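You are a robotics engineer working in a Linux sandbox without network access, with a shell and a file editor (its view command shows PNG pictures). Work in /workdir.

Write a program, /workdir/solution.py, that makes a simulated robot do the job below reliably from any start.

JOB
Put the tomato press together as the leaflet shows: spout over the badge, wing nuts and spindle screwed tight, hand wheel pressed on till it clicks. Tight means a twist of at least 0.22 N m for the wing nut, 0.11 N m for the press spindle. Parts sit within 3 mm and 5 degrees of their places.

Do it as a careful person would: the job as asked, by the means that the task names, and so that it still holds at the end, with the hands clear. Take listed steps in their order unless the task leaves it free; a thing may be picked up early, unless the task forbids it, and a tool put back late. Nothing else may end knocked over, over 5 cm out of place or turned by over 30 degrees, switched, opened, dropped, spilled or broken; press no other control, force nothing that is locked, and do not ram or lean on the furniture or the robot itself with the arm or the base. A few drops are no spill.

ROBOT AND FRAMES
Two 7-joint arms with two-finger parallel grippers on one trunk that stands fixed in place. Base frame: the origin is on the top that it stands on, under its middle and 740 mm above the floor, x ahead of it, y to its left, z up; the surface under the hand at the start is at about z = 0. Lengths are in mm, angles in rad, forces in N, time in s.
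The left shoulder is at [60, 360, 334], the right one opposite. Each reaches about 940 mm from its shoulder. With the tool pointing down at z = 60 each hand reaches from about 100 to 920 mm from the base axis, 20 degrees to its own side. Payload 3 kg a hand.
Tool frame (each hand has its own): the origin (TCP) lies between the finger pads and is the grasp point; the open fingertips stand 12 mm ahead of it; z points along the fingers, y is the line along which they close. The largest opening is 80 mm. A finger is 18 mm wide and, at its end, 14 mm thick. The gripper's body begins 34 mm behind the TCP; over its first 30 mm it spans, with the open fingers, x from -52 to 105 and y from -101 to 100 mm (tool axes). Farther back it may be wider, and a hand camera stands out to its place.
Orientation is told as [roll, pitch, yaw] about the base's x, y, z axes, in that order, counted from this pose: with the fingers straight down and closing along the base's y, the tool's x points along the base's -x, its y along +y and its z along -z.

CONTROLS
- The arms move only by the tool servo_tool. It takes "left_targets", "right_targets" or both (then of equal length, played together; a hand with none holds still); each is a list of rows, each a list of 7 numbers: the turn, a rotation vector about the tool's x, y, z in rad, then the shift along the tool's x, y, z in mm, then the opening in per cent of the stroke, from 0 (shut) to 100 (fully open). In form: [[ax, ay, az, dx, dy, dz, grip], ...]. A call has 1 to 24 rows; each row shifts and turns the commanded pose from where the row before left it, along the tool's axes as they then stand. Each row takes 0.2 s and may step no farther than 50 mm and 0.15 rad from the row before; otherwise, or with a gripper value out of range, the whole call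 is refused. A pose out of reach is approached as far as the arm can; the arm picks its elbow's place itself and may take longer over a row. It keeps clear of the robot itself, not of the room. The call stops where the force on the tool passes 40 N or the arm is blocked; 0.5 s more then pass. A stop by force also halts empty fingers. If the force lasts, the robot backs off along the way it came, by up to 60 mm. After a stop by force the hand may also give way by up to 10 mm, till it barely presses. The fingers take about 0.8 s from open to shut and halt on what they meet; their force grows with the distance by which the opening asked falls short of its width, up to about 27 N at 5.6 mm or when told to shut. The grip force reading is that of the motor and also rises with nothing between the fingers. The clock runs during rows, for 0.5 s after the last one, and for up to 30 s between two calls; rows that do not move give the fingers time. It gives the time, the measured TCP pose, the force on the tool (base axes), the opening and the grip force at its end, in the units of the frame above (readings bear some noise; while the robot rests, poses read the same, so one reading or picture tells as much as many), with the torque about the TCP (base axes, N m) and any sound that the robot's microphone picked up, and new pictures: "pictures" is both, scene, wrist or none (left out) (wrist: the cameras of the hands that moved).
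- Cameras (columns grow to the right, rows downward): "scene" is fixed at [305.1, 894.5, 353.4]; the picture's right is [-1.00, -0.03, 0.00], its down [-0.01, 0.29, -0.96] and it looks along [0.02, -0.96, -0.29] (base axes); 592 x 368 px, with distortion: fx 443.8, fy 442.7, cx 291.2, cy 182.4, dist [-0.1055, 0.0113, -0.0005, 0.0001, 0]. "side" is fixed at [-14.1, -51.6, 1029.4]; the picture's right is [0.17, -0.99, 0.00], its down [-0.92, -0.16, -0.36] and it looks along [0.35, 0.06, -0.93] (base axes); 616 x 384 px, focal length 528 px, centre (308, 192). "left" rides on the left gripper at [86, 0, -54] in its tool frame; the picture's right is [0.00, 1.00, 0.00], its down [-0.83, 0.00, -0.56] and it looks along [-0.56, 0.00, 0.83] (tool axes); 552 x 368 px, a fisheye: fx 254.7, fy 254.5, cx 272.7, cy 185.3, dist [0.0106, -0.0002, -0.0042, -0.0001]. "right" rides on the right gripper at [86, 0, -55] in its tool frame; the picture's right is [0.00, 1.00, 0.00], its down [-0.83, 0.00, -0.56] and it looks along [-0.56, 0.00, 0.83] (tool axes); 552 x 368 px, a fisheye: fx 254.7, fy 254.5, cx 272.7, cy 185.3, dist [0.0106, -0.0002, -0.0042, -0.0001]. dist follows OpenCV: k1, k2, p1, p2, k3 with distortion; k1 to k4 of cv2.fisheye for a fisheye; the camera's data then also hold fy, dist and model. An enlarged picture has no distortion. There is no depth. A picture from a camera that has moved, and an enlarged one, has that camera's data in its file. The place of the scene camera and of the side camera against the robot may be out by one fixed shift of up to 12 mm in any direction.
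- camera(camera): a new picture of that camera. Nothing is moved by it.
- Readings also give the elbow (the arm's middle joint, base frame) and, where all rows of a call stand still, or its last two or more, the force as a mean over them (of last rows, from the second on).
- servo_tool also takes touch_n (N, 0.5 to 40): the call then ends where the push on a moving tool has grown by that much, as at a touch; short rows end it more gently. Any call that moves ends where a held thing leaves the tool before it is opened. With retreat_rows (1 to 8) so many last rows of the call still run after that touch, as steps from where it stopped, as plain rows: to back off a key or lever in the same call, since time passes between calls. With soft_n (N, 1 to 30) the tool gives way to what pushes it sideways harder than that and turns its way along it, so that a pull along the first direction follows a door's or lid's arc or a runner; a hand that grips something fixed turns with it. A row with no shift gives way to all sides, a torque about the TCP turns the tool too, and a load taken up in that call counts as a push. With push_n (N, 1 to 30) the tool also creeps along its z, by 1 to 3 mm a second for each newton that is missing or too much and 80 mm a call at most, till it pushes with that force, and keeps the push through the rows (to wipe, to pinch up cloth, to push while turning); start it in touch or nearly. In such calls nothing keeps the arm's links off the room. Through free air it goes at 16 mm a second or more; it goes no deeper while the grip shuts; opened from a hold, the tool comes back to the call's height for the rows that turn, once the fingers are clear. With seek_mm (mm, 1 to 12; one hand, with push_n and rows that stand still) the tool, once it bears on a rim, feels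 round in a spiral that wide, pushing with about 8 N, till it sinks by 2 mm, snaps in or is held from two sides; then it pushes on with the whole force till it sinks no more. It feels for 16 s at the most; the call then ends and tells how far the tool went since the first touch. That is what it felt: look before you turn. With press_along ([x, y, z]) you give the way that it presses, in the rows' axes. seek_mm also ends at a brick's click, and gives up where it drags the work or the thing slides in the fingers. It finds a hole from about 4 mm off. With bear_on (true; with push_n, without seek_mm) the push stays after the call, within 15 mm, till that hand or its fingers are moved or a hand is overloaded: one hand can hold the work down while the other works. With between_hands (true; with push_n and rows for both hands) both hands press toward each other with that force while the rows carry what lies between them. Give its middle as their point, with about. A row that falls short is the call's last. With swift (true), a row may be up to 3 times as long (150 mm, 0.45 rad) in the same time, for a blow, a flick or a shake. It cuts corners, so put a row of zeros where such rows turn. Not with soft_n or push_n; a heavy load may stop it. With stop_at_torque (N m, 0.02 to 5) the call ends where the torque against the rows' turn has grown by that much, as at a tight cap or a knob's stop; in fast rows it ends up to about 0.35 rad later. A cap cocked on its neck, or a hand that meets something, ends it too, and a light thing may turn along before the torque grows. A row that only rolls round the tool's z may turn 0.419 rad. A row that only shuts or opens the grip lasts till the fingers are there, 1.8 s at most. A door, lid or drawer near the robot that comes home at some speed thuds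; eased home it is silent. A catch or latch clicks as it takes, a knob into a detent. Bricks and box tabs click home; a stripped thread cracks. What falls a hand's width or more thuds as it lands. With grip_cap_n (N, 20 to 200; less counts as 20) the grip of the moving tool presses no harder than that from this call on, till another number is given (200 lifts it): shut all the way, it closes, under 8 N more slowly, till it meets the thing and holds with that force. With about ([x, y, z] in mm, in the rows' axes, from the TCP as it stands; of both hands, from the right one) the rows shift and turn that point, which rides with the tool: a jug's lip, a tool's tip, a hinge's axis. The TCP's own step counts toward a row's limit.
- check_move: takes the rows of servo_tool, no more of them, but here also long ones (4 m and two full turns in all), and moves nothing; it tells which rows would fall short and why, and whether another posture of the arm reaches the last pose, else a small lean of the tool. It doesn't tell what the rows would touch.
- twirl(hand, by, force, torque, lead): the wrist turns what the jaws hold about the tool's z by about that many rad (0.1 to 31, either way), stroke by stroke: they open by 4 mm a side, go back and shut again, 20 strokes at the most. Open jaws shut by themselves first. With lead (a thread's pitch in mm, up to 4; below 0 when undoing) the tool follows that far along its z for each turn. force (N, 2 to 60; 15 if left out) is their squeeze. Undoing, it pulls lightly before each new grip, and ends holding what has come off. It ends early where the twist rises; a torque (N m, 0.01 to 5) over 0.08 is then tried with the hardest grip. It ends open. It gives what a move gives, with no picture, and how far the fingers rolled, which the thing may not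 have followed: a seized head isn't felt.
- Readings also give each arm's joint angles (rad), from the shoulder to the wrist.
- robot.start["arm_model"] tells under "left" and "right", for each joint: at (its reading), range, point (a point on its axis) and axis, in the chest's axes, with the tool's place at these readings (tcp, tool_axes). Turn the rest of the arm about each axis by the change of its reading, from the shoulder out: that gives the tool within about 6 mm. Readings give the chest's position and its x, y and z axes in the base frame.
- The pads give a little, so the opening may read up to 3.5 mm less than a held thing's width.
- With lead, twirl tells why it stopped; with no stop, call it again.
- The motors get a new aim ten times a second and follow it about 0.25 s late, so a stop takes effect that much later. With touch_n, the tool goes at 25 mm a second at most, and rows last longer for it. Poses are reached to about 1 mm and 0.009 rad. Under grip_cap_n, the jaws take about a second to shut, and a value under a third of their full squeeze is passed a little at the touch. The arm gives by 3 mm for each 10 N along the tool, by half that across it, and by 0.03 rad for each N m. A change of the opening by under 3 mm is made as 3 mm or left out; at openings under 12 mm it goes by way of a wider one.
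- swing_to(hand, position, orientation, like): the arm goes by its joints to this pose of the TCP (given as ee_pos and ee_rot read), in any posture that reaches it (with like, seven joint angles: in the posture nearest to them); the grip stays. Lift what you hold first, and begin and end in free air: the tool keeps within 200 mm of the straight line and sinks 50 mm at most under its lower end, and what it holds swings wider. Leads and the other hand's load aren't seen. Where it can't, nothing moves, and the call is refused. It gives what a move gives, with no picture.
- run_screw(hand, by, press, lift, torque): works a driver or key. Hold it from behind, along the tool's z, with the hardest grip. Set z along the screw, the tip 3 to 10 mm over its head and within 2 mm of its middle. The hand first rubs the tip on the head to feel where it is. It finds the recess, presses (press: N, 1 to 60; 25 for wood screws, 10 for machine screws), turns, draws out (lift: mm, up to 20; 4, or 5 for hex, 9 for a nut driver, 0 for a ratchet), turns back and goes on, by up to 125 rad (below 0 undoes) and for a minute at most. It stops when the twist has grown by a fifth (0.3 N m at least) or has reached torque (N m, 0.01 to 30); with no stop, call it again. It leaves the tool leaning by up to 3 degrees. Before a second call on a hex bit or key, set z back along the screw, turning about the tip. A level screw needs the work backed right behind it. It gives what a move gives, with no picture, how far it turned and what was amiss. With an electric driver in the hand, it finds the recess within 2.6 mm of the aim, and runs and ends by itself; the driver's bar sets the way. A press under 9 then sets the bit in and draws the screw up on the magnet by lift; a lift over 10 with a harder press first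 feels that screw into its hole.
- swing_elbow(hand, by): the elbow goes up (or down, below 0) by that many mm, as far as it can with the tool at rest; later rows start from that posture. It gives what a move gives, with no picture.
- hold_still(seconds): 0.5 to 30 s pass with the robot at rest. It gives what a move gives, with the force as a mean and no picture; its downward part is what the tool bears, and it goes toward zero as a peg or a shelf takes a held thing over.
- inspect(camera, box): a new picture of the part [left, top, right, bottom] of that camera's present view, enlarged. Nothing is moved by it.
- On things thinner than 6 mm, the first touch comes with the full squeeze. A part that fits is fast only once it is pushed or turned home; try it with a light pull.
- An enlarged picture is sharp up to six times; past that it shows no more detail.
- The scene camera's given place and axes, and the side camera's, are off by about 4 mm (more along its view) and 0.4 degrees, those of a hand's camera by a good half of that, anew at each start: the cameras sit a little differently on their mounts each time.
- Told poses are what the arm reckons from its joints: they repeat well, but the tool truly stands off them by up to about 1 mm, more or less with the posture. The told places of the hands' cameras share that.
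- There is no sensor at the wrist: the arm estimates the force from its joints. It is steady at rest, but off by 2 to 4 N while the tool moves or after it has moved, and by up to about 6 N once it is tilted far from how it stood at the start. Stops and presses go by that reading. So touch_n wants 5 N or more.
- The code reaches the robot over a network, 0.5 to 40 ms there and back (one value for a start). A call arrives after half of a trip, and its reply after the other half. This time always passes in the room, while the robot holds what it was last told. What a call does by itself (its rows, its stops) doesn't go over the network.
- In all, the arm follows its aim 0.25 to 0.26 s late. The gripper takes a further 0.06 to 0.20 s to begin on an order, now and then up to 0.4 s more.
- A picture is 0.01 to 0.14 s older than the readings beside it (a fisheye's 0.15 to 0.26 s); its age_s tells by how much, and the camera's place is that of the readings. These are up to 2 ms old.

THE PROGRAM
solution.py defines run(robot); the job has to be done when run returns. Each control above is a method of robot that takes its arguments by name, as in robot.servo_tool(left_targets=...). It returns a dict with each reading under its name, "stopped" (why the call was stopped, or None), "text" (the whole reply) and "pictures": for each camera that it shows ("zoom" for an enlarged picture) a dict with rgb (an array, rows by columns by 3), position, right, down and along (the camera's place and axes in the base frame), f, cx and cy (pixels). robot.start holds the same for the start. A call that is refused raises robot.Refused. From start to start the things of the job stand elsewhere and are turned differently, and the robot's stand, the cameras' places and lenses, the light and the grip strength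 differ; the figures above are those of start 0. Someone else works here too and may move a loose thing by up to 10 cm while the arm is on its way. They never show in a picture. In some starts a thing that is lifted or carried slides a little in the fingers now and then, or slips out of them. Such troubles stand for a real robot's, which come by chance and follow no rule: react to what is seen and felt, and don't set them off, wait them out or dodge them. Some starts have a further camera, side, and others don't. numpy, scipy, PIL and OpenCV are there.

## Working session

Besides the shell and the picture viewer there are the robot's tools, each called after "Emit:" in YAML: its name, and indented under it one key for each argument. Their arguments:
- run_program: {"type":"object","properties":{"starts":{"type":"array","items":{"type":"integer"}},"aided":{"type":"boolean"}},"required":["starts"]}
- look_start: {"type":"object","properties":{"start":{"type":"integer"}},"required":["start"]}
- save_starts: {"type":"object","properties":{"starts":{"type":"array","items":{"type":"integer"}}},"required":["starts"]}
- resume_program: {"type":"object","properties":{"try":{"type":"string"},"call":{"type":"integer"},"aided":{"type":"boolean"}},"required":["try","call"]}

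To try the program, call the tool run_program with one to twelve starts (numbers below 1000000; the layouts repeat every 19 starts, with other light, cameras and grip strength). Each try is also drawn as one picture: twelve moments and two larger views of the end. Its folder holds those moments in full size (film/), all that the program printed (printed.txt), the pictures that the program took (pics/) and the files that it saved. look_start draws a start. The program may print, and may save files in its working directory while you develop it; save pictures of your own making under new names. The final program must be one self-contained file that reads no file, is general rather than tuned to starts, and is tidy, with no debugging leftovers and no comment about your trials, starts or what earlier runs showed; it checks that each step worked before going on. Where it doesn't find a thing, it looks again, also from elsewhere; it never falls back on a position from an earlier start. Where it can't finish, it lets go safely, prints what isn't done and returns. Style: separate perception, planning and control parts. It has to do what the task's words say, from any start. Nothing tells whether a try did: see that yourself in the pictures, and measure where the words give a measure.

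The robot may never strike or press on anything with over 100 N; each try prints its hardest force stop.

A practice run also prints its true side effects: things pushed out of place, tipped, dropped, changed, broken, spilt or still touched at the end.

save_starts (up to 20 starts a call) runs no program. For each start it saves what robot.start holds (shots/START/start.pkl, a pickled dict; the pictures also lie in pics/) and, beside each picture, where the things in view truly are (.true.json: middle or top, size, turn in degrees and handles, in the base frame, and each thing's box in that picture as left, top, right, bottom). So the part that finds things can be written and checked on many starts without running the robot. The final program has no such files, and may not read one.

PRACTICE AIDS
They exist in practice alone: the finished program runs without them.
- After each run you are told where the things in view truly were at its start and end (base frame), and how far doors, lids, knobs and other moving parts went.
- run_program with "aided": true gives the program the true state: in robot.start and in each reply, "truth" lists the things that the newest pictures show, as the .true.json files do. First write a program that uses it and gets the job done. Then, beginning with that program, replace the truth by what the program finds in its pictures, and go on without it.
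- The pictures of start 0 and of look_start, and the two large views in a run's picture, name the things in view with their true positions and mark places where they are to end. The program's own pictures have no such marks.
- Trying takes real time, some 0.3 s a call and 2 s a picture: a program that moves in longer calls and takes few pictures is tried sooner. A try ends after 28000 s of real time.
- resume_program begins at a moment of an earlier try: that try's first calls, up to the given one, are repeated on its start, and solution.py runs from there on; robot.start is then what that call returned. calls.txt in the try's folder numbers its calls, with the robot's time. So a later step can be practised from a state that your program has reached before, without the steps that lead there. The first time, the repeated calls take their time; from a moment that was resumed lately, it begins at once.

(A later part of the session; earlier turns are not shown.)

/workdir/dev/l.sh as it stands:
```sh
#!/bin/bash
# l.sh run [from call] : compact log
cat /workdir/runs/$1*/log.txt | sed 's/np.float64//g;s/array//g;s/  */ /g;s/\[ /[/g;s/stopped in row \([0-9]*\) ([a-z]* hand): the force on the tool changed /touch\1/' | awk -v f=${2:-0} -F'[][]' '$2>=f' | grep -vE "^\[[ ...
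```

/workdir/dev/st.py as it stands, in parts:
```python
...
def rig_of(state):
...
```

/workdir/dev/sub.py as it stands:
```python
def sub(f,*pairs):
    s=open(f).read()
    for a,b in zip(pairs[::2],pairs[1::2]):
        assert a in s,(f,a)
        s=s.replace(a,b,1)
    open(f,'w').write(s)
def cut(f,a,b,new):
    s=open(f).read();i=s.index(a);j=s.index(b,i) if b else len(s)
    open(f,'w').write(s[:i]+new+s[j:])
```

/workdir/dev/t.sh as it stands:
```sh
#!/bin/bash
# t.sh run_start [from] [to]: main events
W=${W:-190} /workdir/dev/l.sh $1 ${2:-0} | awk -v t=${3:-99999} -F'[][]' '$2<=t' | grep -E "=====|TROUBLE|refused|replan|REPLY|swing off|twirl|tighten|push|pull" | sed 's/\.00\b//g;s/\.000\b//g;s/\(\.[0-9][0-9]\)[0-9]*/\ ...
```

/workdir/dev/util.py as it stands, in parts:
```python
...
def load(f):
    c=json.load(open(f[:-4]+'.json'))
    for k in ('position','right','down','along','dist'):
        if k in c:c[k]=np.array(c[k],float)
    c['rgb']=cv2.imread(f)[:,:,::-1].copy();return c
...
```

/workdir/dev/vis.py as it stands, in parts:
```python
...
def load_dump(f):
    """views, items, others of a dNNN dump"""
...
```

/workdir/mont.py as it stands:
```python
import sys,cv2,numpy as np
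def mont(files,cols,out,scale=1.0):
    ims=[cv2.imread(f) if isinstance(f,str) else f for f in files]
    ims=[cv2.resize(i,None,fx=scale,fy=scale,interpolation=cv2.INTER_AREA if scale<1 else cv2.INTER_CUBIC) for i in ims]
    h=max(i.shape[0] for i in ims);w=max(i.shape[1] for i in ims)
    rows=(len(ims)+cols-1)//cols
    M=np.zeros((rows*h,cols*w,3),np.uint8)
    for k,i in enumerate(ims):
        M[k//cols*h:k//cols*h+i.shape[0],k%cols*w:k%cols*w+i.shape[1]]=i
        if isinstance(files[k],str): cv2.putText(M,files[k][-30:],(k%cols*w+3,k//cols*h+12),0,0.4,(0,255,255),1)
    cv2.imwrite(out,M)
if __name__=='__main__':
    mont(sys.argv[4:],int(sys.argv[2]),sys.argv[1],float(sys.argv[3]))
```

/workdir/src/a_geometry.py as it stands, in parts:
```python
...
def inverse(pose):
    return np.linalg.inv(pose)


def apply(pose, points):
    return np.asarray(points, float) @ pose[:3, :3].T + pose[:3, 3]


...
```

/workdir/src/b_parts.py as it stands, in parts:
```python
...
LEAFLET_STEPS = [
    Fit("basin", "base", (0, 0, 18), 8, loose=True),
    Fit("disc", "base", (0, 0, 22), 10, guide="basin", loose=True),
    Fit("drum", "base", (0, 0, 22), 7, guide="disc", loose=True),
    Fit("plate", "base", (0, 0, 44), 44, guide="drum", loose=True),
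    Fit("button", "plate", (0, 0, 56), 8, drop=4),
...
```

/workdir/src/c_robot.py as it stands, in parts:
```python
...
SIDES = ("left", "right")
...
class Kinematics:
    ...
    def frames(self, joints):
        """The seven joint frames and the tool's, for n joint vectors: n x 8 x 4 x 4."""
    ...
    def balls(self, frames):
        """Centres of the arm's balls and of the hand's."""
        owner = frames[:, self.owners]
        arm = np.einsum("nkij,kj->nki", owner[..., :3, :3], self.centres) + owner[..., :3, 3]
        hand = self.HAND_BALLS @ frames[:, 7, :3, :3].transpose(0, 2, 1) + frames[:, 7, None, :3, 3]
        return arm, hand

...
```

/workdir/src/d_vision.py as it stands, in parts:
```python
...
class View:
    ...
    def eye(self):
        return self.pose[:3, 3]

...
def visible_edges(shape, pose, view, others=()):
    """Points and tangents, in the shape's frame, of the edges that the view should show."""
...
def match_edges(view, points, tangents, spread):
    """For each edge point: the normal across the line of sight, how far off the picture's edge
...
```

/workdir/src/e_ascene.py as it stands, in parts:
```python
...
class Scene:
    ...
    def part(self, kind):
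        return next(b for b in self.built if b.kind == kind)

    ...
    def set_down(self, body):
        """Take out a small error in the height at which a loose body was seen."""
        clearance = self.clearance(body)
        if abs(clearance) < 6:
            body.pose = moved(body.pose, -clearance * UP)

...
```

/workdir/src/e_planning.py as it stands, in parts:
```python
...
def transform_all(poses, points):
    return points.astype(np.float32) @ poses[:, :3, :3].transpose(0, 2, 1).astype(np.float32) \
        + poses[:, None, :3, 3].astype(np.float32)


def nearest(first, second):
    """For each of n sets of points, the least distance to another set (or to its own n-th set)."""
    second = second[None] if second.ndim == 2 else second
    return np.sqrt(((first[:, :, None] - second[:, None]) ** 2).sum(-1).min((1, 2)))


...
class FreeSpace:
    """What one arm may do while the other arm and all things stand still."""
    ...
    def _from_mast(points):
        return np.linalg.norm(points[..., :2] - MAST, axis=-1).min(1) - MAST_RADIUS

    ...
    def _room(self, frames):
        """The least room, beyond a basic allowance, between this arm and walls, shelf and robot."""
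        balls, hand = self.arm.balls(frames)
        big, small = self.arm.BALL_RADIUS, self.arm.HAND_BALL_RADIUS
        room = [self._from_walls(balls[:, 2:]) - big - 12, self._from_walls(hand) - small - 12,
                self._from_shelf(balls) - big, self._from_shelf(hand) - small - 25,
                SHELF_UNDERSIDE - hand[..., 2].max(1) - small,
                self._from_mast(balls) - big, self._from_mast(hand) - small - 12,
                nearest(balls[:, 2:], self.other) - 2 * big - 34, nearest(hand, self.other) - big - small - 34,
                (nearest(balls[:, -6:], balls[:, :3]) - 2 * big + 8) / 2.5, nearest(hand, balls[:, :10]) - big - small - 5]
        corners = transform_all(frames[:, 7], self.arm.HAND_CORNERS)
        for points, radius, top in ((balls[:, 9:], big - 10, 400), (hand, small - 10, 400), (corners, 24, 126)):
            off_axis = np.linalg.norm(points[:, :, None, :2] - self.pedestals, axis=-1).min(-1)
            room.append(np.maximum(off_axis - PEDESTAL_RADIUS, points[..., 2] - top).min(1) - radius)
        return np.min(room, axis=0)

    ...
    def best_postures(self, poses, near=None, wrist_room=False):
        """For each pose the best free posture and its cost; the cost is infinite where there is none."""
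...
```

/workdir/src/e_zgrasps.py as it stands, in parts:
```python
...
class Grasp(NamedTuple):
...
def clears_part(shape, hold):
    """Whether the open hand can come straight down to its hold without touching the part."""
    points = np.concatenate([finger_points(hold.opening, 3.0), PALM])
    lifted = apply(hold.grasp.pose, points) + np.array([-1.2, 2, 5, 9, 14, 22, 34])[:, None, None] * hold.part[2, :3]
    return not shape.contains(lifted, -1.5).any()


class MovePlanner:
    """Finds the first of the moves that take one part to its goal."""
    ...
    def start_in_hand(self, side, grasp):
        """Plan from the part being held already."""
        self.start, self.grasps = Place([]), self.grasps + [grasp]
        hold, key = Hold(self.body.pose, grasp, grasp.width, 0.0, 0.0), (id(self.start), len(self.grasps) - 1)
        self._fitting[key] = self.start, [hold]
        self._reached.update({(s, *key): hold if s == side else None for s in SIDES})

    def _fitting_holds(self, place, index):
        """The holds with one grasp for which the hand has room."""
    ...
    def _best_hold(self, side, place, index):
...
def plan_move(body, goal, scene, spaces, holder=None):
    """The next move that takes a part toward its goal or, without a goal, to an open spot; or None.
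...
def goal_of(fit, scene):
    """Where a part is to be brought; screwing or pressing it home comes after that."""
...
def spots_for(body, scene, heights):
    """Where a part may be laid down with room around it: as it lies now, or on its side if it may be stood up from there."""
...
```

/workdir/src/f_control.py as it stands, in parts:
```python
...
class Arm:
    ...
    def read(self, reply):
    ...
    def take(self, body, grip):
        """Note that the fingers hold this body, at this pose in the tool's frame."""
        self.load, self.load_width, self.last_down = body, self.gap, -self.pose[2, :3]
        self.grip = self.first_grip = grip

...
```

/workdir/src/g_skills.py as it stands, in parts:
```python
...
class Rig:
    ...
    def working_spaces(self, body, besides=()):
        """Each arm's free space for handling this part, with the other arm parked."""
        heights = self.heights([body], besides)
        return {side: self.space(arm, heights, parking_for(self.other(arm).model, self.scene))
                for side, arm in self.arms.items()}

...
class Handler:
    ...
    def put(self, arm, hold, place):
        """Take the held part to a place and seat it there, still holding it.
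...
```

View /workdir/runs/041_start58/film.png

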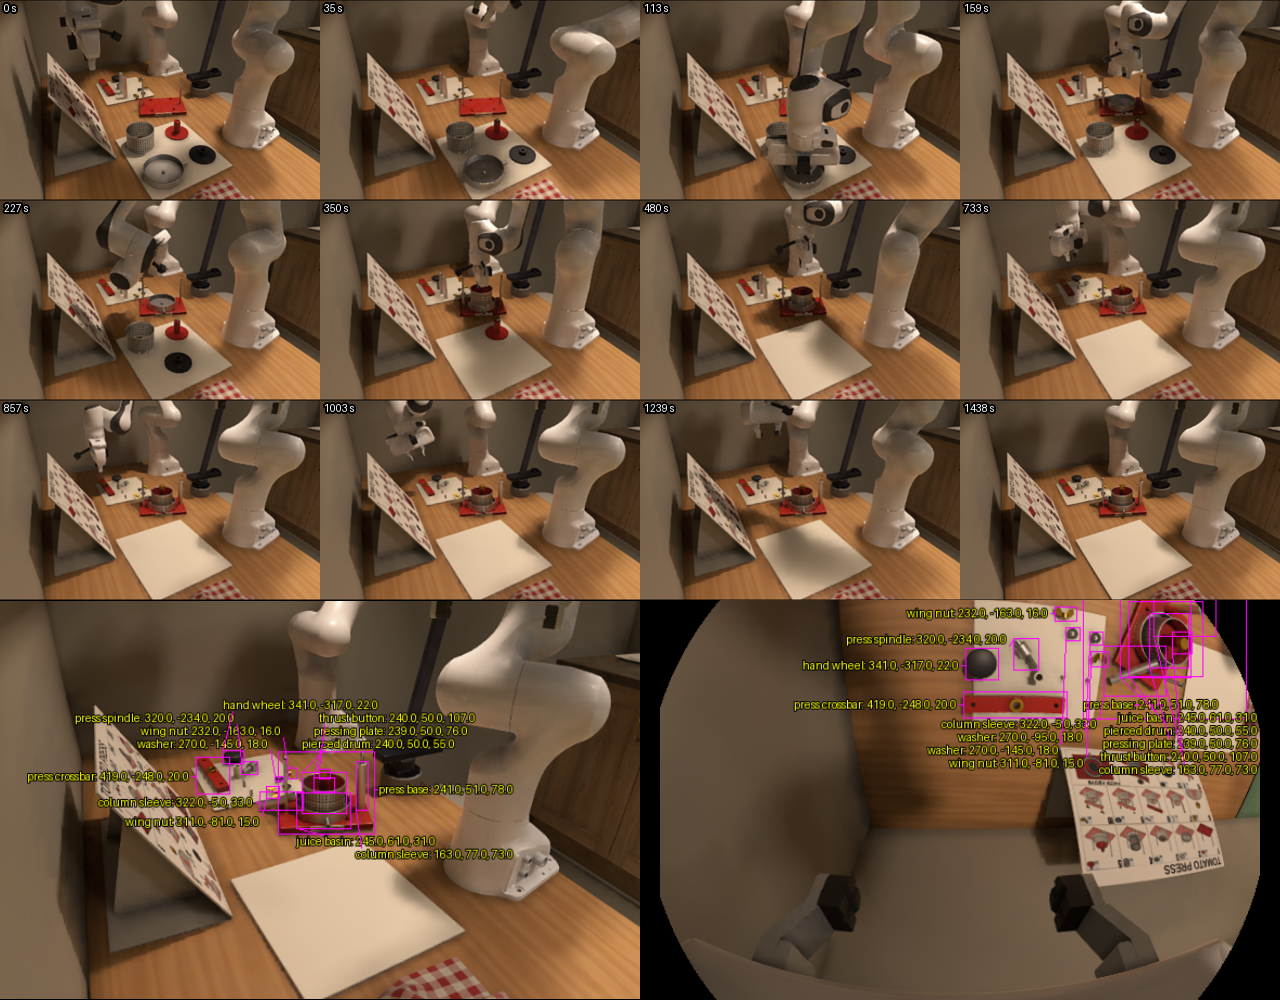

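```bash
cd /workdir && dev/t.sh 041_start72 1050 | cut -c1-150 | head -40; echo; W=150 dev/l.sh 041_start72 1200 | grep -E "spindle|shut|down|grip|inserted|open" | sed 's/\.000//g' | awk '!s[$2 $3 $4 $5 $6 $7]++' | head -50
```

```text
[1071] twirl [300.90 92.20 170.20] 61.60 {'stopped': None, 'fingers rolled': 9.42, 'strokes': 4}
[1073] twirl [300.20 91.90 168.30] 62.60 {'stopped': None, 'fingers rolled': 9.42, 'strokes': 4}
[1077] twirl [300.60 92 167] 61.60 {'stopped': None, 'fingers rolled': 9.42, 'strokes': 4}
[1079] twirl [300.80 92.20 164.80] 62.60 {'stopped': None, 'fingers rolled': 9.42, 'strokes': 4}
[1081] twirl [302 92.50 165.70] 61.90 {'stopped': 'the twist at the wrist rose to the torque asked for', 'fingers rolled': 0.03, 'strokes': 2}
[1090] ===== fasten nut 0 left 3.03 [-1.09 0.80 1.76 2.76 -1.07 0.94 0.33]
[1135] tighten [-0.02 -0.06 -0.10 -0.14 -0.08 -0.08 -0.09 -0.09 -0.08 -0.08 -0.05 -0.15 -0.09 -0.04 -0.06 -0.02 0.20 0.25 0.29 0.35 0.42 0.39 0.50 0.4
[1145] ===== nut left [241.78 -207.78 15.92] 75.56 40.96 9.73 [260.66 -200.03 11.36] 0.44 52.96 52.96 0
[1182] ===== nut left [260 -199.67 18.40] 0.25 41.50 1.72 [153.37 24.22 154.60] 0 53.50 53.50 0
[1215] twirl [151.10 24.80 170.20] 61.60 {'stopped': None, 'fingers rolled': 9.42, 'strokes': 4}
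[1217] twirl [150.80 24.90 167.90] 62.60 {'stopped': None, 'fingers rolled': 9.42, 'strokes': 5}
[1219] twirl [150.40 25.10 166.60] 61.60 {'stopped': None, 'fingers rolled': 9.42, 'strokes': 5}
[1221] twirl [151.20 24.70 164.90] 62.60 {'stopped': None, 'fingers rolled': 9.42, 'strokes': 5}
[1223] twirl [150.10 25.40 164.60] 61.60 {'stopped': 'the twist at the wrist rose to the torque asked for', 'fingers rolled': 0.03, 'strokes': 2}
[1232] ===== fasten nut 0 right 0.96 [-0.49 0.61 1.71 2.67 -0.90 0.80 -2.33]
[1281] tighten [0 0.02 -0.03 -0.02 -0.04 -0.07 -0.03 -0.07 -0.07 -0.12 -0.10 -0.04 -0.01 0.05 -0.03 0.01 0.20 0.22 0.26 0.29 0.31 0.24 0.38 0.36 0.39 
[1291] ===== spindle left [332.73 -205.86 19.88] 86.71 65.34 2.53 [305.15 -232.11 17.94] 1.51 77.34 77.34 0
[1318] TROUBLE no way was found to take the spindle to its place
[1350] TROUBLE no way was found to take the spindle to its place
[1380] TROUBLE no way was found to take the spindle to its place
[1411] TROUBLE no way was found to take the spindle to its place
[1441] TROUBLE no way was found to take the spindle to its place
[1472] TROUBLE no way was found to take the spindle to its place
[1499] TROUBLE the spindle slipped out of the fingers
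[1532] ===== spindle left [259.70 525.72 11.82] 40.00 23.60 2.35 [359.92 -211.72 10] 0 35.60 35.60 0
[1552] ===== spindle left held 39.91 23.30 0.83 [359.92 -211.72 10] 0 23.30 35.30 0
[1565] ===== spindle left held 34.25 23.30 0.77 [360.40 -211.66 8.23] 0 23.30 35.30 0
[1584] ===== spindle left [360.51 -211.57 40.80] 0.25 23.60 1.57 [226.26 58.32 141] 0 35.60 35.60 0
[1603] ===== spindle left held 0.50 24.40 0.88 [226.26 58.32 141] 0 24.40 36.40 0
[1620] twirl [226.50 58.50 181.70] 37.40 {'stopped': None, 'fingers rolled': 9.42, 'strokes': 4}
[1623] twirl [226.60 58.50 177.30] 37.40 {'stopped': None, 'fingers rolled': 9.42, 'strokes': 5}
[1625] twirl [226.50 58.50 172.60] 37.40 {'stopped': None, 'fingers rolled': 9.42, 'strokes': 5}
[1627] twirl [226.70 58.70 169.20] 37.40 {'stopped': None, 'fingers rolled': 9.42, 'strokes': 5}
[1629] twirl [226.80 58.40 164.80] 37.40 {'stopped': 'the twist at the wrist rose to the torque asked for', 'fingers rolled': 4.71, 'strokes': 4}
[1640] ===== fasten spindle 0 right 0.82 [-0.41 0.45 1.54 2.52 -0.70 0.74 -2.33]
[1660] tighten [0.15 0.65] 23
[1671] ===== wheel left [341.16 -327.31 20.55] 0.25 56 2.24 [228.17 59.34 176] 0 68 68 0
[1707] ===== wheel left held 0.68 55 0.77 [225.71 57.70 176] 0 55 67 0
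[1722] REPLY ['heard: snap']
[1722] push [226.80 58.30 202.60] [-4.60 5.40 23.90] snap

[1200] grip nut 40.300 [-0.07 0.13 0.40] [0.00 0.01 -0.00] 0.686
[1211] grip nut 40.300 [-0.07 0.01 0.24] [0.00 0.01 0.00] 0.680
[1214] inserted [-0.42 0.42 -0.68] [-0.70 0.10 2.30] [0.05 0.17 -0.05]
[1224] open 61.600 [1.80 1.80 2.10]
[1248] down False [0.50 -0.38 -0.94] [0.10 -0.20 1.50]
[1283] open 30.600 [0.10 0.80 2.00]
[1291] ===== spindle left [332.73 -205.86 19.88] 86.711 65.3421 2.532 [305.15 -232.11 17.94] 1.513 77.3421 77.3421 0
[1307] examine spindle [332.39 -206.01 19.56] 1.561 moved [-0.34 -0.15 -0.32] 0.658
[1309] down False [-0.48 -0.28 -0.72] [-1.90 0.20 1.80]
[1310] TRUTH press spindle 331 -207 20 13 90
[1310] shut 64.400 [-1.70 0.00 1.80]
[1311] TRUTH press spindle 330 -207 31 13 90
[1312] TRUTH press spindle 331 -207 85 13 90
[1313] TRUTH press spindle 331 -207 84 13 90
[1314] grip spindle 64.400 [-0.07 0.51 0.59] [0.01 -0.00 0.00] 0.619
[1315] TRUTH press spindle 307 -199 196 180 88
[1316] TRUTH press spindle 307 -199 65 -180 88
[1317] TRUTH press spindle 306 -199 65 -180 87
[1318] grip spindle 64.400 [-6.48 0.49 3.32] [-0.03 0.12 -0.05] 0.580
[1318] TROUBLE no way was found to take the spindle to its place
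[1319] TRUTH press spindle 306 -199 195 -180 87
[1320] TRUTH press spindle 451 20 229 -174 74
[1321] TRUTH press spindle 478 290 317 -179 88
[1325] TRUTH press spindle 380 352 369 175 97
[1326] TRUTH press spindle 287 378 349 172 102
[1327] TRUTH press spindle 288 378 349 172 102
[1330] TRUTH press spindle 288 203 349 -171 75
[1334] TRUTH press spindle 362 351 417 -160 83
[1335] TRUTH press spindle 325 541 476 -145 89
[1338] TRUTH press spindle 324 541 476 -145 89
[1367] TRUTH press spindle 454 402 375 -167 89
[1368] TRUTH press spindle 476 290 315 -179 89
[1372] TRUTH press spindle 380 352 361 178 95
[1373] TRUTH press spindle 289 376 345 174 103
[1377] TRUTH press spindle 289 204 345 -171 76
[1381] TRUTH press spindle 379 219 355 -175 82
[1382] TRUTH press spindle 476 290 312 -178 89
[1387] TRUTH press spindle 289 376 344 174 103
[1391] TRUTH press spindle 289 204 344 -171 76
[1395] TRUTH press spindle 364 352 412 -159 85
[1396] TRUTH press spindle 327 543 473 -144 90
[1397] TRUTH press spindle 327 542 473 -144 90
[1428] TRUTH press spindle 424 441 395 -160 89
[1429] TRUTH press spindle 476 291 311 -178 89
[1433] TRUTH press spindle 380 354 360 178 96
[1435] TRUTH press spindle 289 376 343 173 103
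[1439] TRUTH press spindle 289 204 343 -171 76
[1442] TRUTH press spindle 379 219 354 -175 82
[1443] TRUTH press spindle 476 290 311 -178 89
[1447] TRUTH press spindle 379 352 361 177 97
```

```bash
cd /workdir && dev/t.sh 041_start69 700 1200 | cut -c1-170 | head -40
```

```text
[700] ===== washer right [220.86 -95.05 17.50] 15.00 22 2.82 [232.38 140.99 144] 0 34 34 2.50
[704] refused right [-0.24 -0.02 0.54 2.69 -1.55 -0.20 0.74] [-0.61 -0.15 1.31 2.88 -1.80 -0.23 1.50]
[706] refused right [-0.39 -0.09 0.89 2.79 -1.64 -0.22 1.08] [-0.61 -0.15 1.31 2.88 -1.80 -0.23 1.50]
[708] refused right [-0.52 -0.12 1.11 2.84 -1.70 -0.23 1.28] [-0.61 -0.15 1.31 2.88 -1.80 -0.23 1.50]
[716] TROUBLE the right hand does not reach where it was sent
[716] ===== washer right [218.79 -95.82 17.50] 15.00 22 2.85 [232.38 140.99 144] 0 34 34 2.50
[719] refused right [-1.71 -0.10 2.44 2.76 -2.22 -0.14 2] [-1.25 -0.13 1.92 2.82 -2 -0.18 1.81]
[722] refused right [-1.19 -0.14 1.84 2.84 -1.91 -0.19 1.70] [-0.55 -0.17 1.28 2.87 -1.84 -0.22 1.68]
[723] refused right [-1.19 -0.14 1.84 2.84 -1.91 -0.19 1.70] [-0.87 -0.16 1.56 2.85 -1.87 -0.21 1.69]
[724] TROUBLE the right arm finds no way to where it is needed
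[724] ===== washer right [218.79 -95.82 17.50] 15.00 22 2.85 [232.38 140.99 144] 0 34 34 2.50
[726] refused right [-0.94 -0.14 1.66 2.81 -2.03 -0.20 1.87] [-0.55 -0.17 1.28 2.87 -1.84 -0.22 1.68]
[736] TROUBLE the right hand does not reach where it was sent
[736] ===== washer right [218.82 -95.38 17.50] 15.00 22 2.89 [232.38 140.99 144] 0 34 34 2.50
[738] refused right [-0.58 -0.15 1.32 2.85 -1.91 -0.20 1.76] [-0.56 -0.18 1.30 2.86 -1.85 -0.23 1.72]
[739] REPLY ['stops so far: 1']
[740] REPLY ['stops so far: 2']
[743] REPLY ['stops so far: 3']
[743] TROUBLE the right hand was stopped on its way
[773] ===== washer left [220.68 -94.95 17.50] 15.00 22 2.92 [233.30 142.34 144] 0 34 34 2.50
[815] ===== washer left [220.77 -144.98 17.50] 0.25 22 1.51 [230.01 -21.70 144] 0 34 34 0
[862] ===== nut right [281.96 -221.85 16.17] 78.20 40.59 10.54 [349.36 -154.87 11.36] 0.44 52.59 52.59 0
[882] ===== nut right [281.71 -221.93 16.01] 76.79 40.60 10.48 [349.36 -154.87 11.36] 0.44 52.60 52.60 0
[900] ===== nut right [283.23 -222.61 16] 75.05 40.76 9.75 [349.36 -154.87 11.36] 0.44 52.76 52.76 0
[931] ===== nut right [350 -155.26 18.40] 0.25 41.50 1.70 [233.62 139.55 154.60] 0 53.50 53.50 0
[964] twirl [232.30 143 170] 61.70 {'stopped': None, 'fingers rolled': 9.42, 'strokes': 4}
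[966] twirl [232.80 143.10 168.40] 61.70 {'stopped': None, 'fingers rolled': 9.42, 'strokes': 4}
[968] twirl [232.60 143 166.40] 61.70 {'stopped': None, 'fingers rolled': 9.42, 'strokes': 4}
[970] twirl [232.50 142.70 164] 61.70 {'stopped': None, 'fingers rolled': 9.42, 'strokes': 4}
[972] twirl [232.50 142.70 164.20] 61.70 {'stopped': 'the twist at the wrist rose to the torque asked for', 'fingers rolled': 0.20, 'strokes': 2}
[981] ===== fasten nut 0 right 2.44 [0.01 0.65 1.25 2.22 -0.84 0.89 -2.96]
[1020] tighten FAILED [-0.03 0.01 0.02 0.08 -0.03 -0.08 -0.05 -0.07 0.03 0 -0.02 -0.07 0.03 0.05 0.22 0.16 0.27 0.20 0.36 0.45 0.39 0.45 0.52 0.53 0.62] 18.50
[1030] ===== fasten nut 0 right 3.54 [-0.89 -0.39 2.13 2.26 0.50 0.73 -1.63]
[1044] twirl [232.70 142.30 164.20] 61.70 {'stopped': 'the twist at the wrist rose to the torque asked for', 'fingers rolled': 0.0, 'strokes': 2}
[1053] ===== fasten nut 0 right 0.75 [0.10 0.50 1.14 2.25 -0.66 0.79 -2.40]
[1082] tighten [-0.04 0.01 -0.10 -0.12 -0.10 -0.02 -0.01 -0.18 -0.08 -0.10 0.07 -0.13 -0.06 0.60 -0.10 0.97] 17.50
[1094] ===== nut left [179.12 -132.33 16.35] 72.37 40.55 11.72 [304.36 249.35 11.36] 0.44 52.55 52.55 0
[1121] ===== nut left [179.88 -133.92 15.87] 76.21 40.70 12.13 [304.48 249.20 11.36] 0.44 52.70 52.70 0
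[1157] ===== nut right [305 249.74 18.40] 0.25 41.50 1.47 [230.04 -21.79 154.60] 0 53.50 53.50 0
[1196] twirl [228.70 -21 170.10] 61.70 {'stopped': None, 'fingers rolled': 9.42, 'strokes': 4}
```

```bash
cd /workdir && awk '$1>=737 && $1<=744' runs/041_start69/moves.txt | sed 's/  */ /g' | cut -c1-230; cat dev/st.py; ls runs/041_start72 | grep -E "_(1314|1318)"; cat > dev/p11.py <<'EOF'
exec(open('/workdir/dev/st.py').read())
import re
r,rig=rig_of('041_start69/state_0*basin*');num=lambda s:[float(x) for x in re.findall(r'-?\d+\.?\d*',s)]
def feats(arm,q):
    m=arm.model;fr=m.frames(q);b,h=m.balls(fr);big,small=m.BALL_RADIUS,m.HAND_BALL_RADIUS
    co=transform_all(fr[:,7],m.HAND_CORNERS);ped=np.array([[60,360],[60,-360]])
    P=[np.maximum(np.linalg.norm(p[:,:,None,:2]-ped,axis=-1).min(-1)-76,p[...,2]-top).min(1)-rad for p,rad,top in((b[:,9:],big-10,400),(h,small-10,400),(co,24,126))]
    return np.c_[(nearest(b[:,-6:],b[:,:3])-2*big+8)/2.5,nearest(h,b[:,:10])-big-small-5,FreeSpace._from_mast(b)-big,FreeSpace._from_mast(h)-small-12,*P]
ok={s:[] for s in SIDES};bad=[]
for d in sorted(glob.glob('runs/0[3-9]*_start*')):
    try: L=open(d+'/log.txt').read().split('\n');M=open(d+'/moves.txt').read().split('\n')
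    except: continue
    for l in L:
        if ' refused ' in l: n=num(l);bad.append((d[5:],int(n[0]),l.split()[2],np.array(n[1:8]),np.array(n[8:15])))
    for l in M:
        w=l.split()
        if len(w)>3 and w[1]=='swing': ok['left' if w[2]=='l' else 'right'].append(num(l)[8:15])
seen=[]
for d,c,s,a,q in bad:
    if d<'038' or any(np.abs(q-o).max()<.15 for o in seen): continue
    seen.append(q);print(d,c,s[0],q,feats(rig.arms[s],q[None])[0].round().astype(int))
for s in SIDES:
    Q=np.array(ok[s]);F=feats(rig.arms[s],Q);print(s,len(Q),np.percentile(F,[0,.5,2,5],axis=0).round().astype(int).tolist())
    k=np.argsort(F[:,0])[:40:4];print(np.c_[Q[k],F[k,0]])
EOF
python3 dev/p11.py
```

```text
737 servo r 1 [217.30 -97.70 111.90] [-0.00 -0.26 0.94] [-0.58 -0.15 1.32 2.85 -1.91 -0.20 1.76] [-0.30 0.60 1.00] 34.0 
739 servo r 1 [217.30 -97.70 111.90] [-0.00 -0.26 0.94] [-0.58 -0.15 1.32 2.85 -1.91 -0.20 1.76] [-0.40 0.70 1.00] 34.0 stopped in row 1 (right hand): the arm was blocked (arm near the robot 
740 servo r 4 [ 233.30 -106.70 112.10] [-0.00 -0.26 0.94] [-0.67 -0.13 1.33 2.85 -1.91 -0.20 1.67] [-0.20 -0.10 2.00] 34.0 stopped in row 4 (right hand): the arm was blocked (arm near the robot 
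743 servo r 2 [ 233.00 -106.50 112.10] [-0.00 -0.26 0.94] [-0.67 -0.13 1.33 2.85 -1.90 -0.20 1.67] [-0.80 0.20 0.70] 34.0 stopped in row 1 (right hand): the arm was blocked (arm near the robot 
744 servo r 1 [ 232.90 -106.50 112.00] [-0.00 -0.26 0.94] [-0.67 -0.13 1.33 2.85 -1.90 -0.20 1.67] [-0.60 0.20 0.80] 79.9 
exec(open('/workdir/dev/vis.py').read());exec(open('/workdir/dev/log.py').read());exec(open('/workdir/dev/fake.py').read())
def note(*a): pass
def show(*a): pass
def rig_of(state):
    if state.startswith('found/'):
        n=int(state[6:]);B,walls=pickle.load(open(f'/workdir/dev/found{n}.pkl','rb'));sc=Scene();sc.walls=walls
        for k,p in B:
            b=Body(k,p);(sc.built if k=='base' else sc.others if k=='leaflet' else sc.boards if 'board' in k else sc.loose).append(b)
        for b in sc.boards+sc.built: b.pose[2,3]=0
        for b in sc.loose: sc.set_down(b)
        r=Fake(n%19);rig=Rig(r,sc)
        for s,a in rig.arms.items(): r.q[s]=parking_for(a.model,rig.scene).copy()
        for a in rig.arms.values(): a.read(r.rep())
        return r,rig
    f=glob.glob('/workdir/runs/'+state)[0];n=int(f.split('start')[1].split('/')[0])%19
    r=Fake(n);rig=Rig(r,Scene());load_state(rig,pickle.load(open(f,'rb')))
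    for s,a in rig.arms.items(): r.q[s]=parking_for(a.model,rig.scene).copy()
    for a in rig.arms.values(): a.read(r.rep())
    return r,rig
def put_arm(r,rig,side,q,gap=35):
    r.q[side]=np.array(q,float);r.gap[side]=gap;rig.arms[side].opening=gap;rig.arms[side].read(r.rep());return rig.arms[side]
def lean(g): return int(round(np.degrees(np.arccos(np.clip(-g.pose[2,2],-1,1)))))
import os,json
def survey_views(run,lo=19,hi=56):
    """the near survey views of a run between two call numbers"""
    d=glob.glob('/workdir/runs/'+run+'*')[0];S=pickle.load(open(sorted(glob.glob(d+'/state_*'))[0],'rb'))
    mv=[l.replace('[',' ').replace(']',' ').split() for l in open(d+'/moves.txt')];mv=[m for m in mv if m[2] in 'lr']
    Z=sorted(glob.glob(d+'/pics/*_zoom.json'),key=lambda f:int(os.path.basename(f).split('_')[0]));views=[]
    for f in Z:
        c=json.load(open(f));n=int(os.path.basename(f).split('_')[0])
        if not lo+3<=n<=hi*1.35: continue
        pose=camera_pose(c);best=None
        for m in mv:
            if lo<=int(m[0])<=hi and m[1]=='swing':
                v=[float(x) for x in m[4:10]];T=pose_from_reading(v[:3],v[3:]);e=np.linalg.norm((T@CAMERA_MOUNT)[:3,3]-pose[:3,3])
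                if e<6: best=(m[2],T)
        if best is None: continue
        a=S['arms']['left' if best[0]=='l' else 'right']
        v=View(cv2.imread(f[:-4]+'png')[:,:,::-1].copy(),pose@a['mount_error'],c['f'],(c['cx']-.5,c['cy']-.5),[(FINGER,best[1]@fr) for fr in finger_frames(80)]);v.wood=a['wood'];v.name=n;views.append(v)
    return views
d167_1314_spindle.pkl
d168_1318_spindle.pkl
s167_1314.jpg
s168_1318.jpg
039_start50 301 l [ 1.03  0.62  0.29  2.06 -0.41  0.25 -3.05] [106 281 105 202  64  27  -2]
039_start50 343 l [ 0.92  0.65  0.40  2.04 -0.58  0.28 -2.93] [104 281 113 201  59  23  -6]
039_start50 385 l [ 1.15  0.61  0.19  2.07 -0.17  0.23 -3.25] [109 280  90 200  64  29   0]
039_start50 425 l [ 0.80  0.69  0.51  2.02 -0.74  0.32 -2.87] [104 282 126 201  62  27  -1]
039_start50 466 l [ 0.64  0.77  0.68  2.00 -0.96  0.41 -2.73] [102 279 137 198  62  27   0]
039_start50 854 r [-0.61 -0.15  1.31  2.87 -1.80 -0.23  1.50] [  6 121 167 127  52 105  82]
039_start50 902 r [-0.61 -0.21  1.16  2.86 -1.65 -0.22  1.26] [  8 134 161 184  49 133 109]
039_start53 327 l [ 0.88  0.88  0.48  1.65 -0.36  0.51 -0.51] [131 276 143 279  62  26  -6]
039_start53 369 l [ 0.76  0.97  0.64  1.61 -0.61  0.57 -0.37] [130 282 173 279  61  20 -12]
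039_start53 410 l [ 0.69  1.01  0.73  1.61 -0.83  0.59 -3.18] [128 291 192 284  56   8 -26]
039_start53 451 l [ 0.53  1.19  0.97  1.58 -1.11  0.76 -3.17] [127 293 210 279  59  14 -19]
039_start53 532 r [ 0.13  0.29  0.47  2.85  2.34 -0.37 -2.89] [ 38 100 219 281  66  24  -8]
039_start53 575 r [ 0.36  0.26  0.32  2.88  2.32 -0.33 -2.97] [ 39 103 218 281  60  13 -21]
041_start58 176 l [ 0.33  0.05 -0.95  2.37  1.44  1.64 -2.32] [102 212 218 601 160 293 280]
041_start69 719 r [-1.25 -0.13  1.92  2.82 -2.00 -0.18  1.81] [ 13 139 169 143  74  94  70]
041_start69 722 r [-0.55 -0.17  1.28  2.87 -1.84 -0.22  1.68] [  7 120 162 122  51 101  78]
041_start69 723 r [-0.87 -0.16  1.56  2.85 -1.87 -0.21  1.69] [  8 127 160 136  61  99  76]
left 2295 [[21, 46, 7, 46, 29, 9, 18], [29, 89, 28, 100, 53, 52, 53], [43, 93, 73, 135, 66, 54, 86], [55, 93, 115, 182, 90, 56, 106]]
[[ 0.96  0.17  0.35  2.94 -1.92  1.58 -0.06 21.25]
 [-1.10  0.74  2.05  2.81 -0.84  0.93  1.23 25.89]
 [ 1.70  0.41 -1.43  2.93  1.24  0.43 -1.44 27.42]
 [ 1.74  0.55 -1.43  2.92  1.35  0.56  1.64 28.67]
 [-1.11  0.67  2.05  2.78 -0.79  0.88  0.74 30.43]
 [-1.33  0.70  1.98  2.75 -0.83  0.92 -0.79 31.67]
 [-1.07  0.78  2.04  2.75 -0.84  1.00 -0.96 32.56]
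 [ 1.79  0.18 -1.51  2.87  0.76 -0.01 -1.55 34.66]
 [-1.21  0.60  2.04  2.74 -0.74  0.85  0.76 35.93]
 [-1.15  0.68  2.04  2.71 -0.77  0.94  0.73 38.69]]
right 1774 [[10, 49, 9, 51, 30, 38, 8], [15, 79, 38, 80, 55, 50, 16], [28, 79, 86, 147, 64, 52, 83], [51, 80, 118, 188, 89, 52, 115]]
[[-1.19 -0.14  1.84  2.84 -1.91 -0.19  1.70  9.50]
 [-0.52 -0.12  1.11  2.84 -1.70 -0.23  1.28 11.97]
 [-0.67  0.48  1.28  2.80 -1.19  0.49 -2.72 15.01]
 [-1.45 -0.11  2.14  2.81 -2.04 -0.16  1.82 17.67]
 [-0.31 -0.42  1.06  2.78 -1.70 -0.02  0.82 20.08]
 [ 0.44 -0.53  0.30  2.97 -0.48  0.87 -0.99 22.38]
 [-0.49  0.36  0.90  2.84  2.44 -0.44  0.93 25.10]
 [-0.47  0.37  0.90  2.84  2.42 -0.46  0.99 25.65]
 [-0.20 -0.43  0.75  2.78 -0.98  0.48 -0.71 27.14]
 [-0.20 -0.46  0.73  2.77 -1.02  0.48 -0.58 28.32]]
```

```bash
cd /workdir && python3 - <<'EOF'
exec(open('dev/sub.py').read())
sub('src/e_planning.py','- 2 * big + 8) / 2.5','- 2 * big - 12) / 2.5')
EOF
python3 mont.py /tmp/m.png 2 0.9 runs/041_start72/s167_1314.jpg runs/041_start72/s168_1318.jpg
```

```text
(no output)
```

View /tmp/m.png

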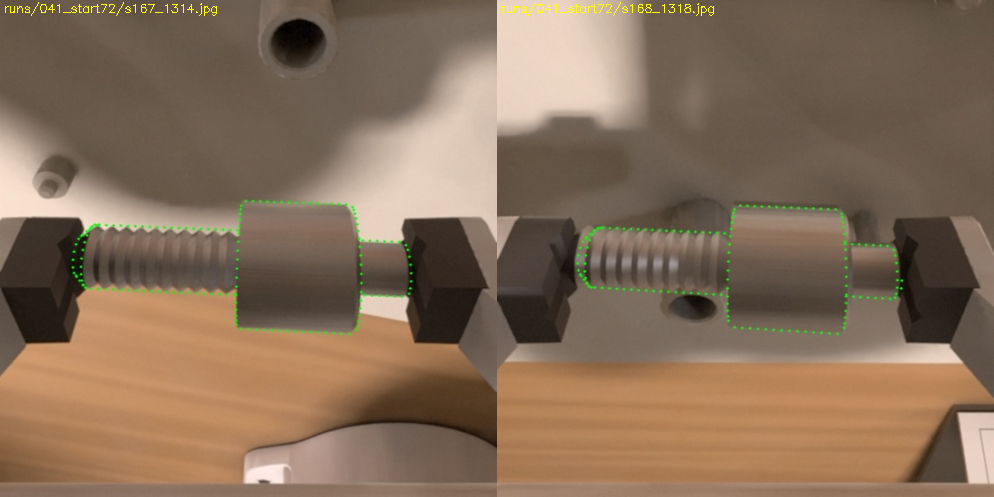

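```bash
cd /workdir && cat > dev/p12.py <<'EOF'
exec(open('/workdir/dev/st.py').read())
r,rig=rig_of('041_start72/state_1291*');sc=rig.scene
V,I,O=pickle.load(open('runs/041_start72/d168_1318_spindle.pkl','rb'));grip=I[0][1]
b=[b for b in sc.loose if b.kind=='spindle'][0];a=rig.arms['left'];a.gap=64.4;a.take(b,grip)
sp=rig.working_spaces(b);P=MovePlanner(b,sp);P.start_in_hand('left',Grasp(inverse(grip),65.4));i=len(P.grasps)-1
S=spots_for(b,sc,sp['left'].heights);print(len(S))
for s in S[:6]:
    H=P._fitting_holds(s,i);print(s.poses[0][:3,3],len(H),H and (H[0].rise,H[0].opening,clears_part(b.shape,H[0]),sp['left'].best_postures([H[0].tool])[1]),bool(P._best_hold('left',s,i)))
print(apply(grip,[(0,0,0),(0,0,65)]))
EOF
python3 dev/p12.py
```

```text
20
[ 305.15 -232.11   17.94] 1 (0.0, 77.4, True, array([0.73])) True
[ 304.85 -167.23   17.94] 1 (0.0, 77.4, True, array([0.76])) True
[362.56 -19.82   9.94] 1 (0.0, 77.4, True, array([0.69])) True
[427.44 -19.52   9.94] 1 (0.0, 77.4, True, array([0.52])) True
[407.56  70.18   9.94] 0 [] False
[440.15  37.89   9.94] 0 [] False
[[ -6.58 -31.74  12.20]
 [ -3.94  32.96   6.55]]
```

```bash
cd /workdir && cat >> dev/p12.py <<'EOF'
goal=goal_of(LEAFLET_STEPS[12],sc)
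m=plan_move(b,goal,sc,sp,('left',Grasp(inverse(grip),65.4)));print(m and m.put.part[:3,3], b.middle)
V,I,O=pickle.load(open(glob.glob('runs/041_start72/d*_1307_spindle.pkl')[0],'rb'));b.pose=I[0][1];sc.set_down(b)
m=plan_move(b,goal,sc,sp,('left',Grasp(inverse(grip),65.4)));print(m and m.put.part[:3,3], b.middle)
print(b.pose,grip)
EOF
python3 dev/p12.py | tail -11
```

```text
[[ -6.58 -31.74  12.20]
 [ -3.94  32.96   6.55]]
[ 305.15 -232.11   17.94] [ 332.73 -205.86   19.88]
None [ 332.39 -206.01   19.79]
[[   0.97    0.04    0.23  324.90]
 [   0.22    0.02   -0.97 -174.39]
 [  -0.04    1.00    0.01   19.47]
 [   0.00    0.00    0.00    1.00]] [[  0.83  -0.56   0.04  -6.58]
 [ -0.08  -0.05   1.00 -31.74]
 [ -0.56  -0.83  -0.09  12.20]
 [  0.00   0.00   0.00   1.00]]
```

```bash
cd /workdir && cat > dev/q8.py <<'EOF'
exec(open('/workdir/dev/vis.py').read())
import re,scipy.linalg
def weakest(shape,pose,views,others):
    A=np.eye(3)*1e-3;B=np.eye(3)*2.0;C=[]
    for v in views:
        p,t=visible_edges(shape,pose,v,others)
        if len(p)>=4:
            n,_,c=match_edges(v,apply(pose,p),t@pose[:3,:3].T,.5);A=A+(n.T*c)@n;B=B+n.T@n;C.append(c)
    C=np.concatenate(C+[[0]]);return C.sum()/(len(C)+8),scipy.linalg.eigh(A[:2,:2],B[:2,:2],eigvals_only=True)[0]
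R={}
for run in sys.argv[1:]:
    d='runs/'+run;L=open(d+'/log.txt').read()
    for c,k,rest in re.findall(r'\[(\d+)\] examine (\w+) (.*)',L):
        f=glob.glob(f'{d}/d*_{c}_{k}.pkl')
        if not f or float(rest.split()[-1])<.46: continue
        V,I,O=load_dump(f[-1]);m,w=weakest(*I[0],V,O)
        R.setdefault(k+('-false' if run=='041_start58' and int(c)>525 else ''),[]).append((w/m,m))
for k,v in R.items(): v=np.array(sorted(v));print(k,len(v),'ratio',v[:4,0].round(2),v[-2:,0].round(2),'mean',v[:4,1].round(2))
EOF
python3 dev/q8.py 041_start58 041_start69 041_start72 041_start74 039_start76
```

```text
basin 10 ratio [0.96 0.96 0.96 0.96] [1.01 1.01] mean [0.72 0.74 0.78 0.67]
disc 14 ratio [0.96 0.97 0.97 0.97] [0.99 0.99] mean [0.72 0.77 0.73 0.76]
drum 15 ratio [0.96 0.97 0.97 0.98] [0.99 1.  ] mean [0.75 0.75 0.82 0.78]
plate 12 ratio [0.94 0.97 0.98 0.99] [1.01 1.01] mean [0.7  0.77 0.79 0.77]
button 13 ratio [0.98 0.98 0.98 0.99] [1.01 1.01] mean [0.81 0.79 0.8  0.86]
sleeve 19 ratio [0.95 0.97 0.98 0.98] [1. 1.] mean [0.81 0.81 0.84 0.81]
sleeve-false 12 ratio [0.03 0.03 0.04 0.04] [0.24 0.32] mean [0.63 0.58 0.73 0.5 ]
crossbar 9 ratio [0.94 0.95 0.98 0.99] [1.   1.01] mean [0.77 0.78 0.8  0.74]
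washer 29 ratio [0.69 0.83 0.86 0.87] [1.   1.01] mean [0.6  0.63 0.61 0.62]
nut 62 ratio [0.88 0.89 0.9  0.91] [0.98 1.  ] mean [0.82 0.74 0.78 0.74]
spindle 16 ratio [0.94 0.94 0.95 0.96] [1.   1.01] mean [0.66 0.78 0.76 0.8 ]
wheel 6 ratio [0.96 0.98 0.98 0.98] [0.99 1.  ] mean [0.77 0.78 0.79 0.84]
```

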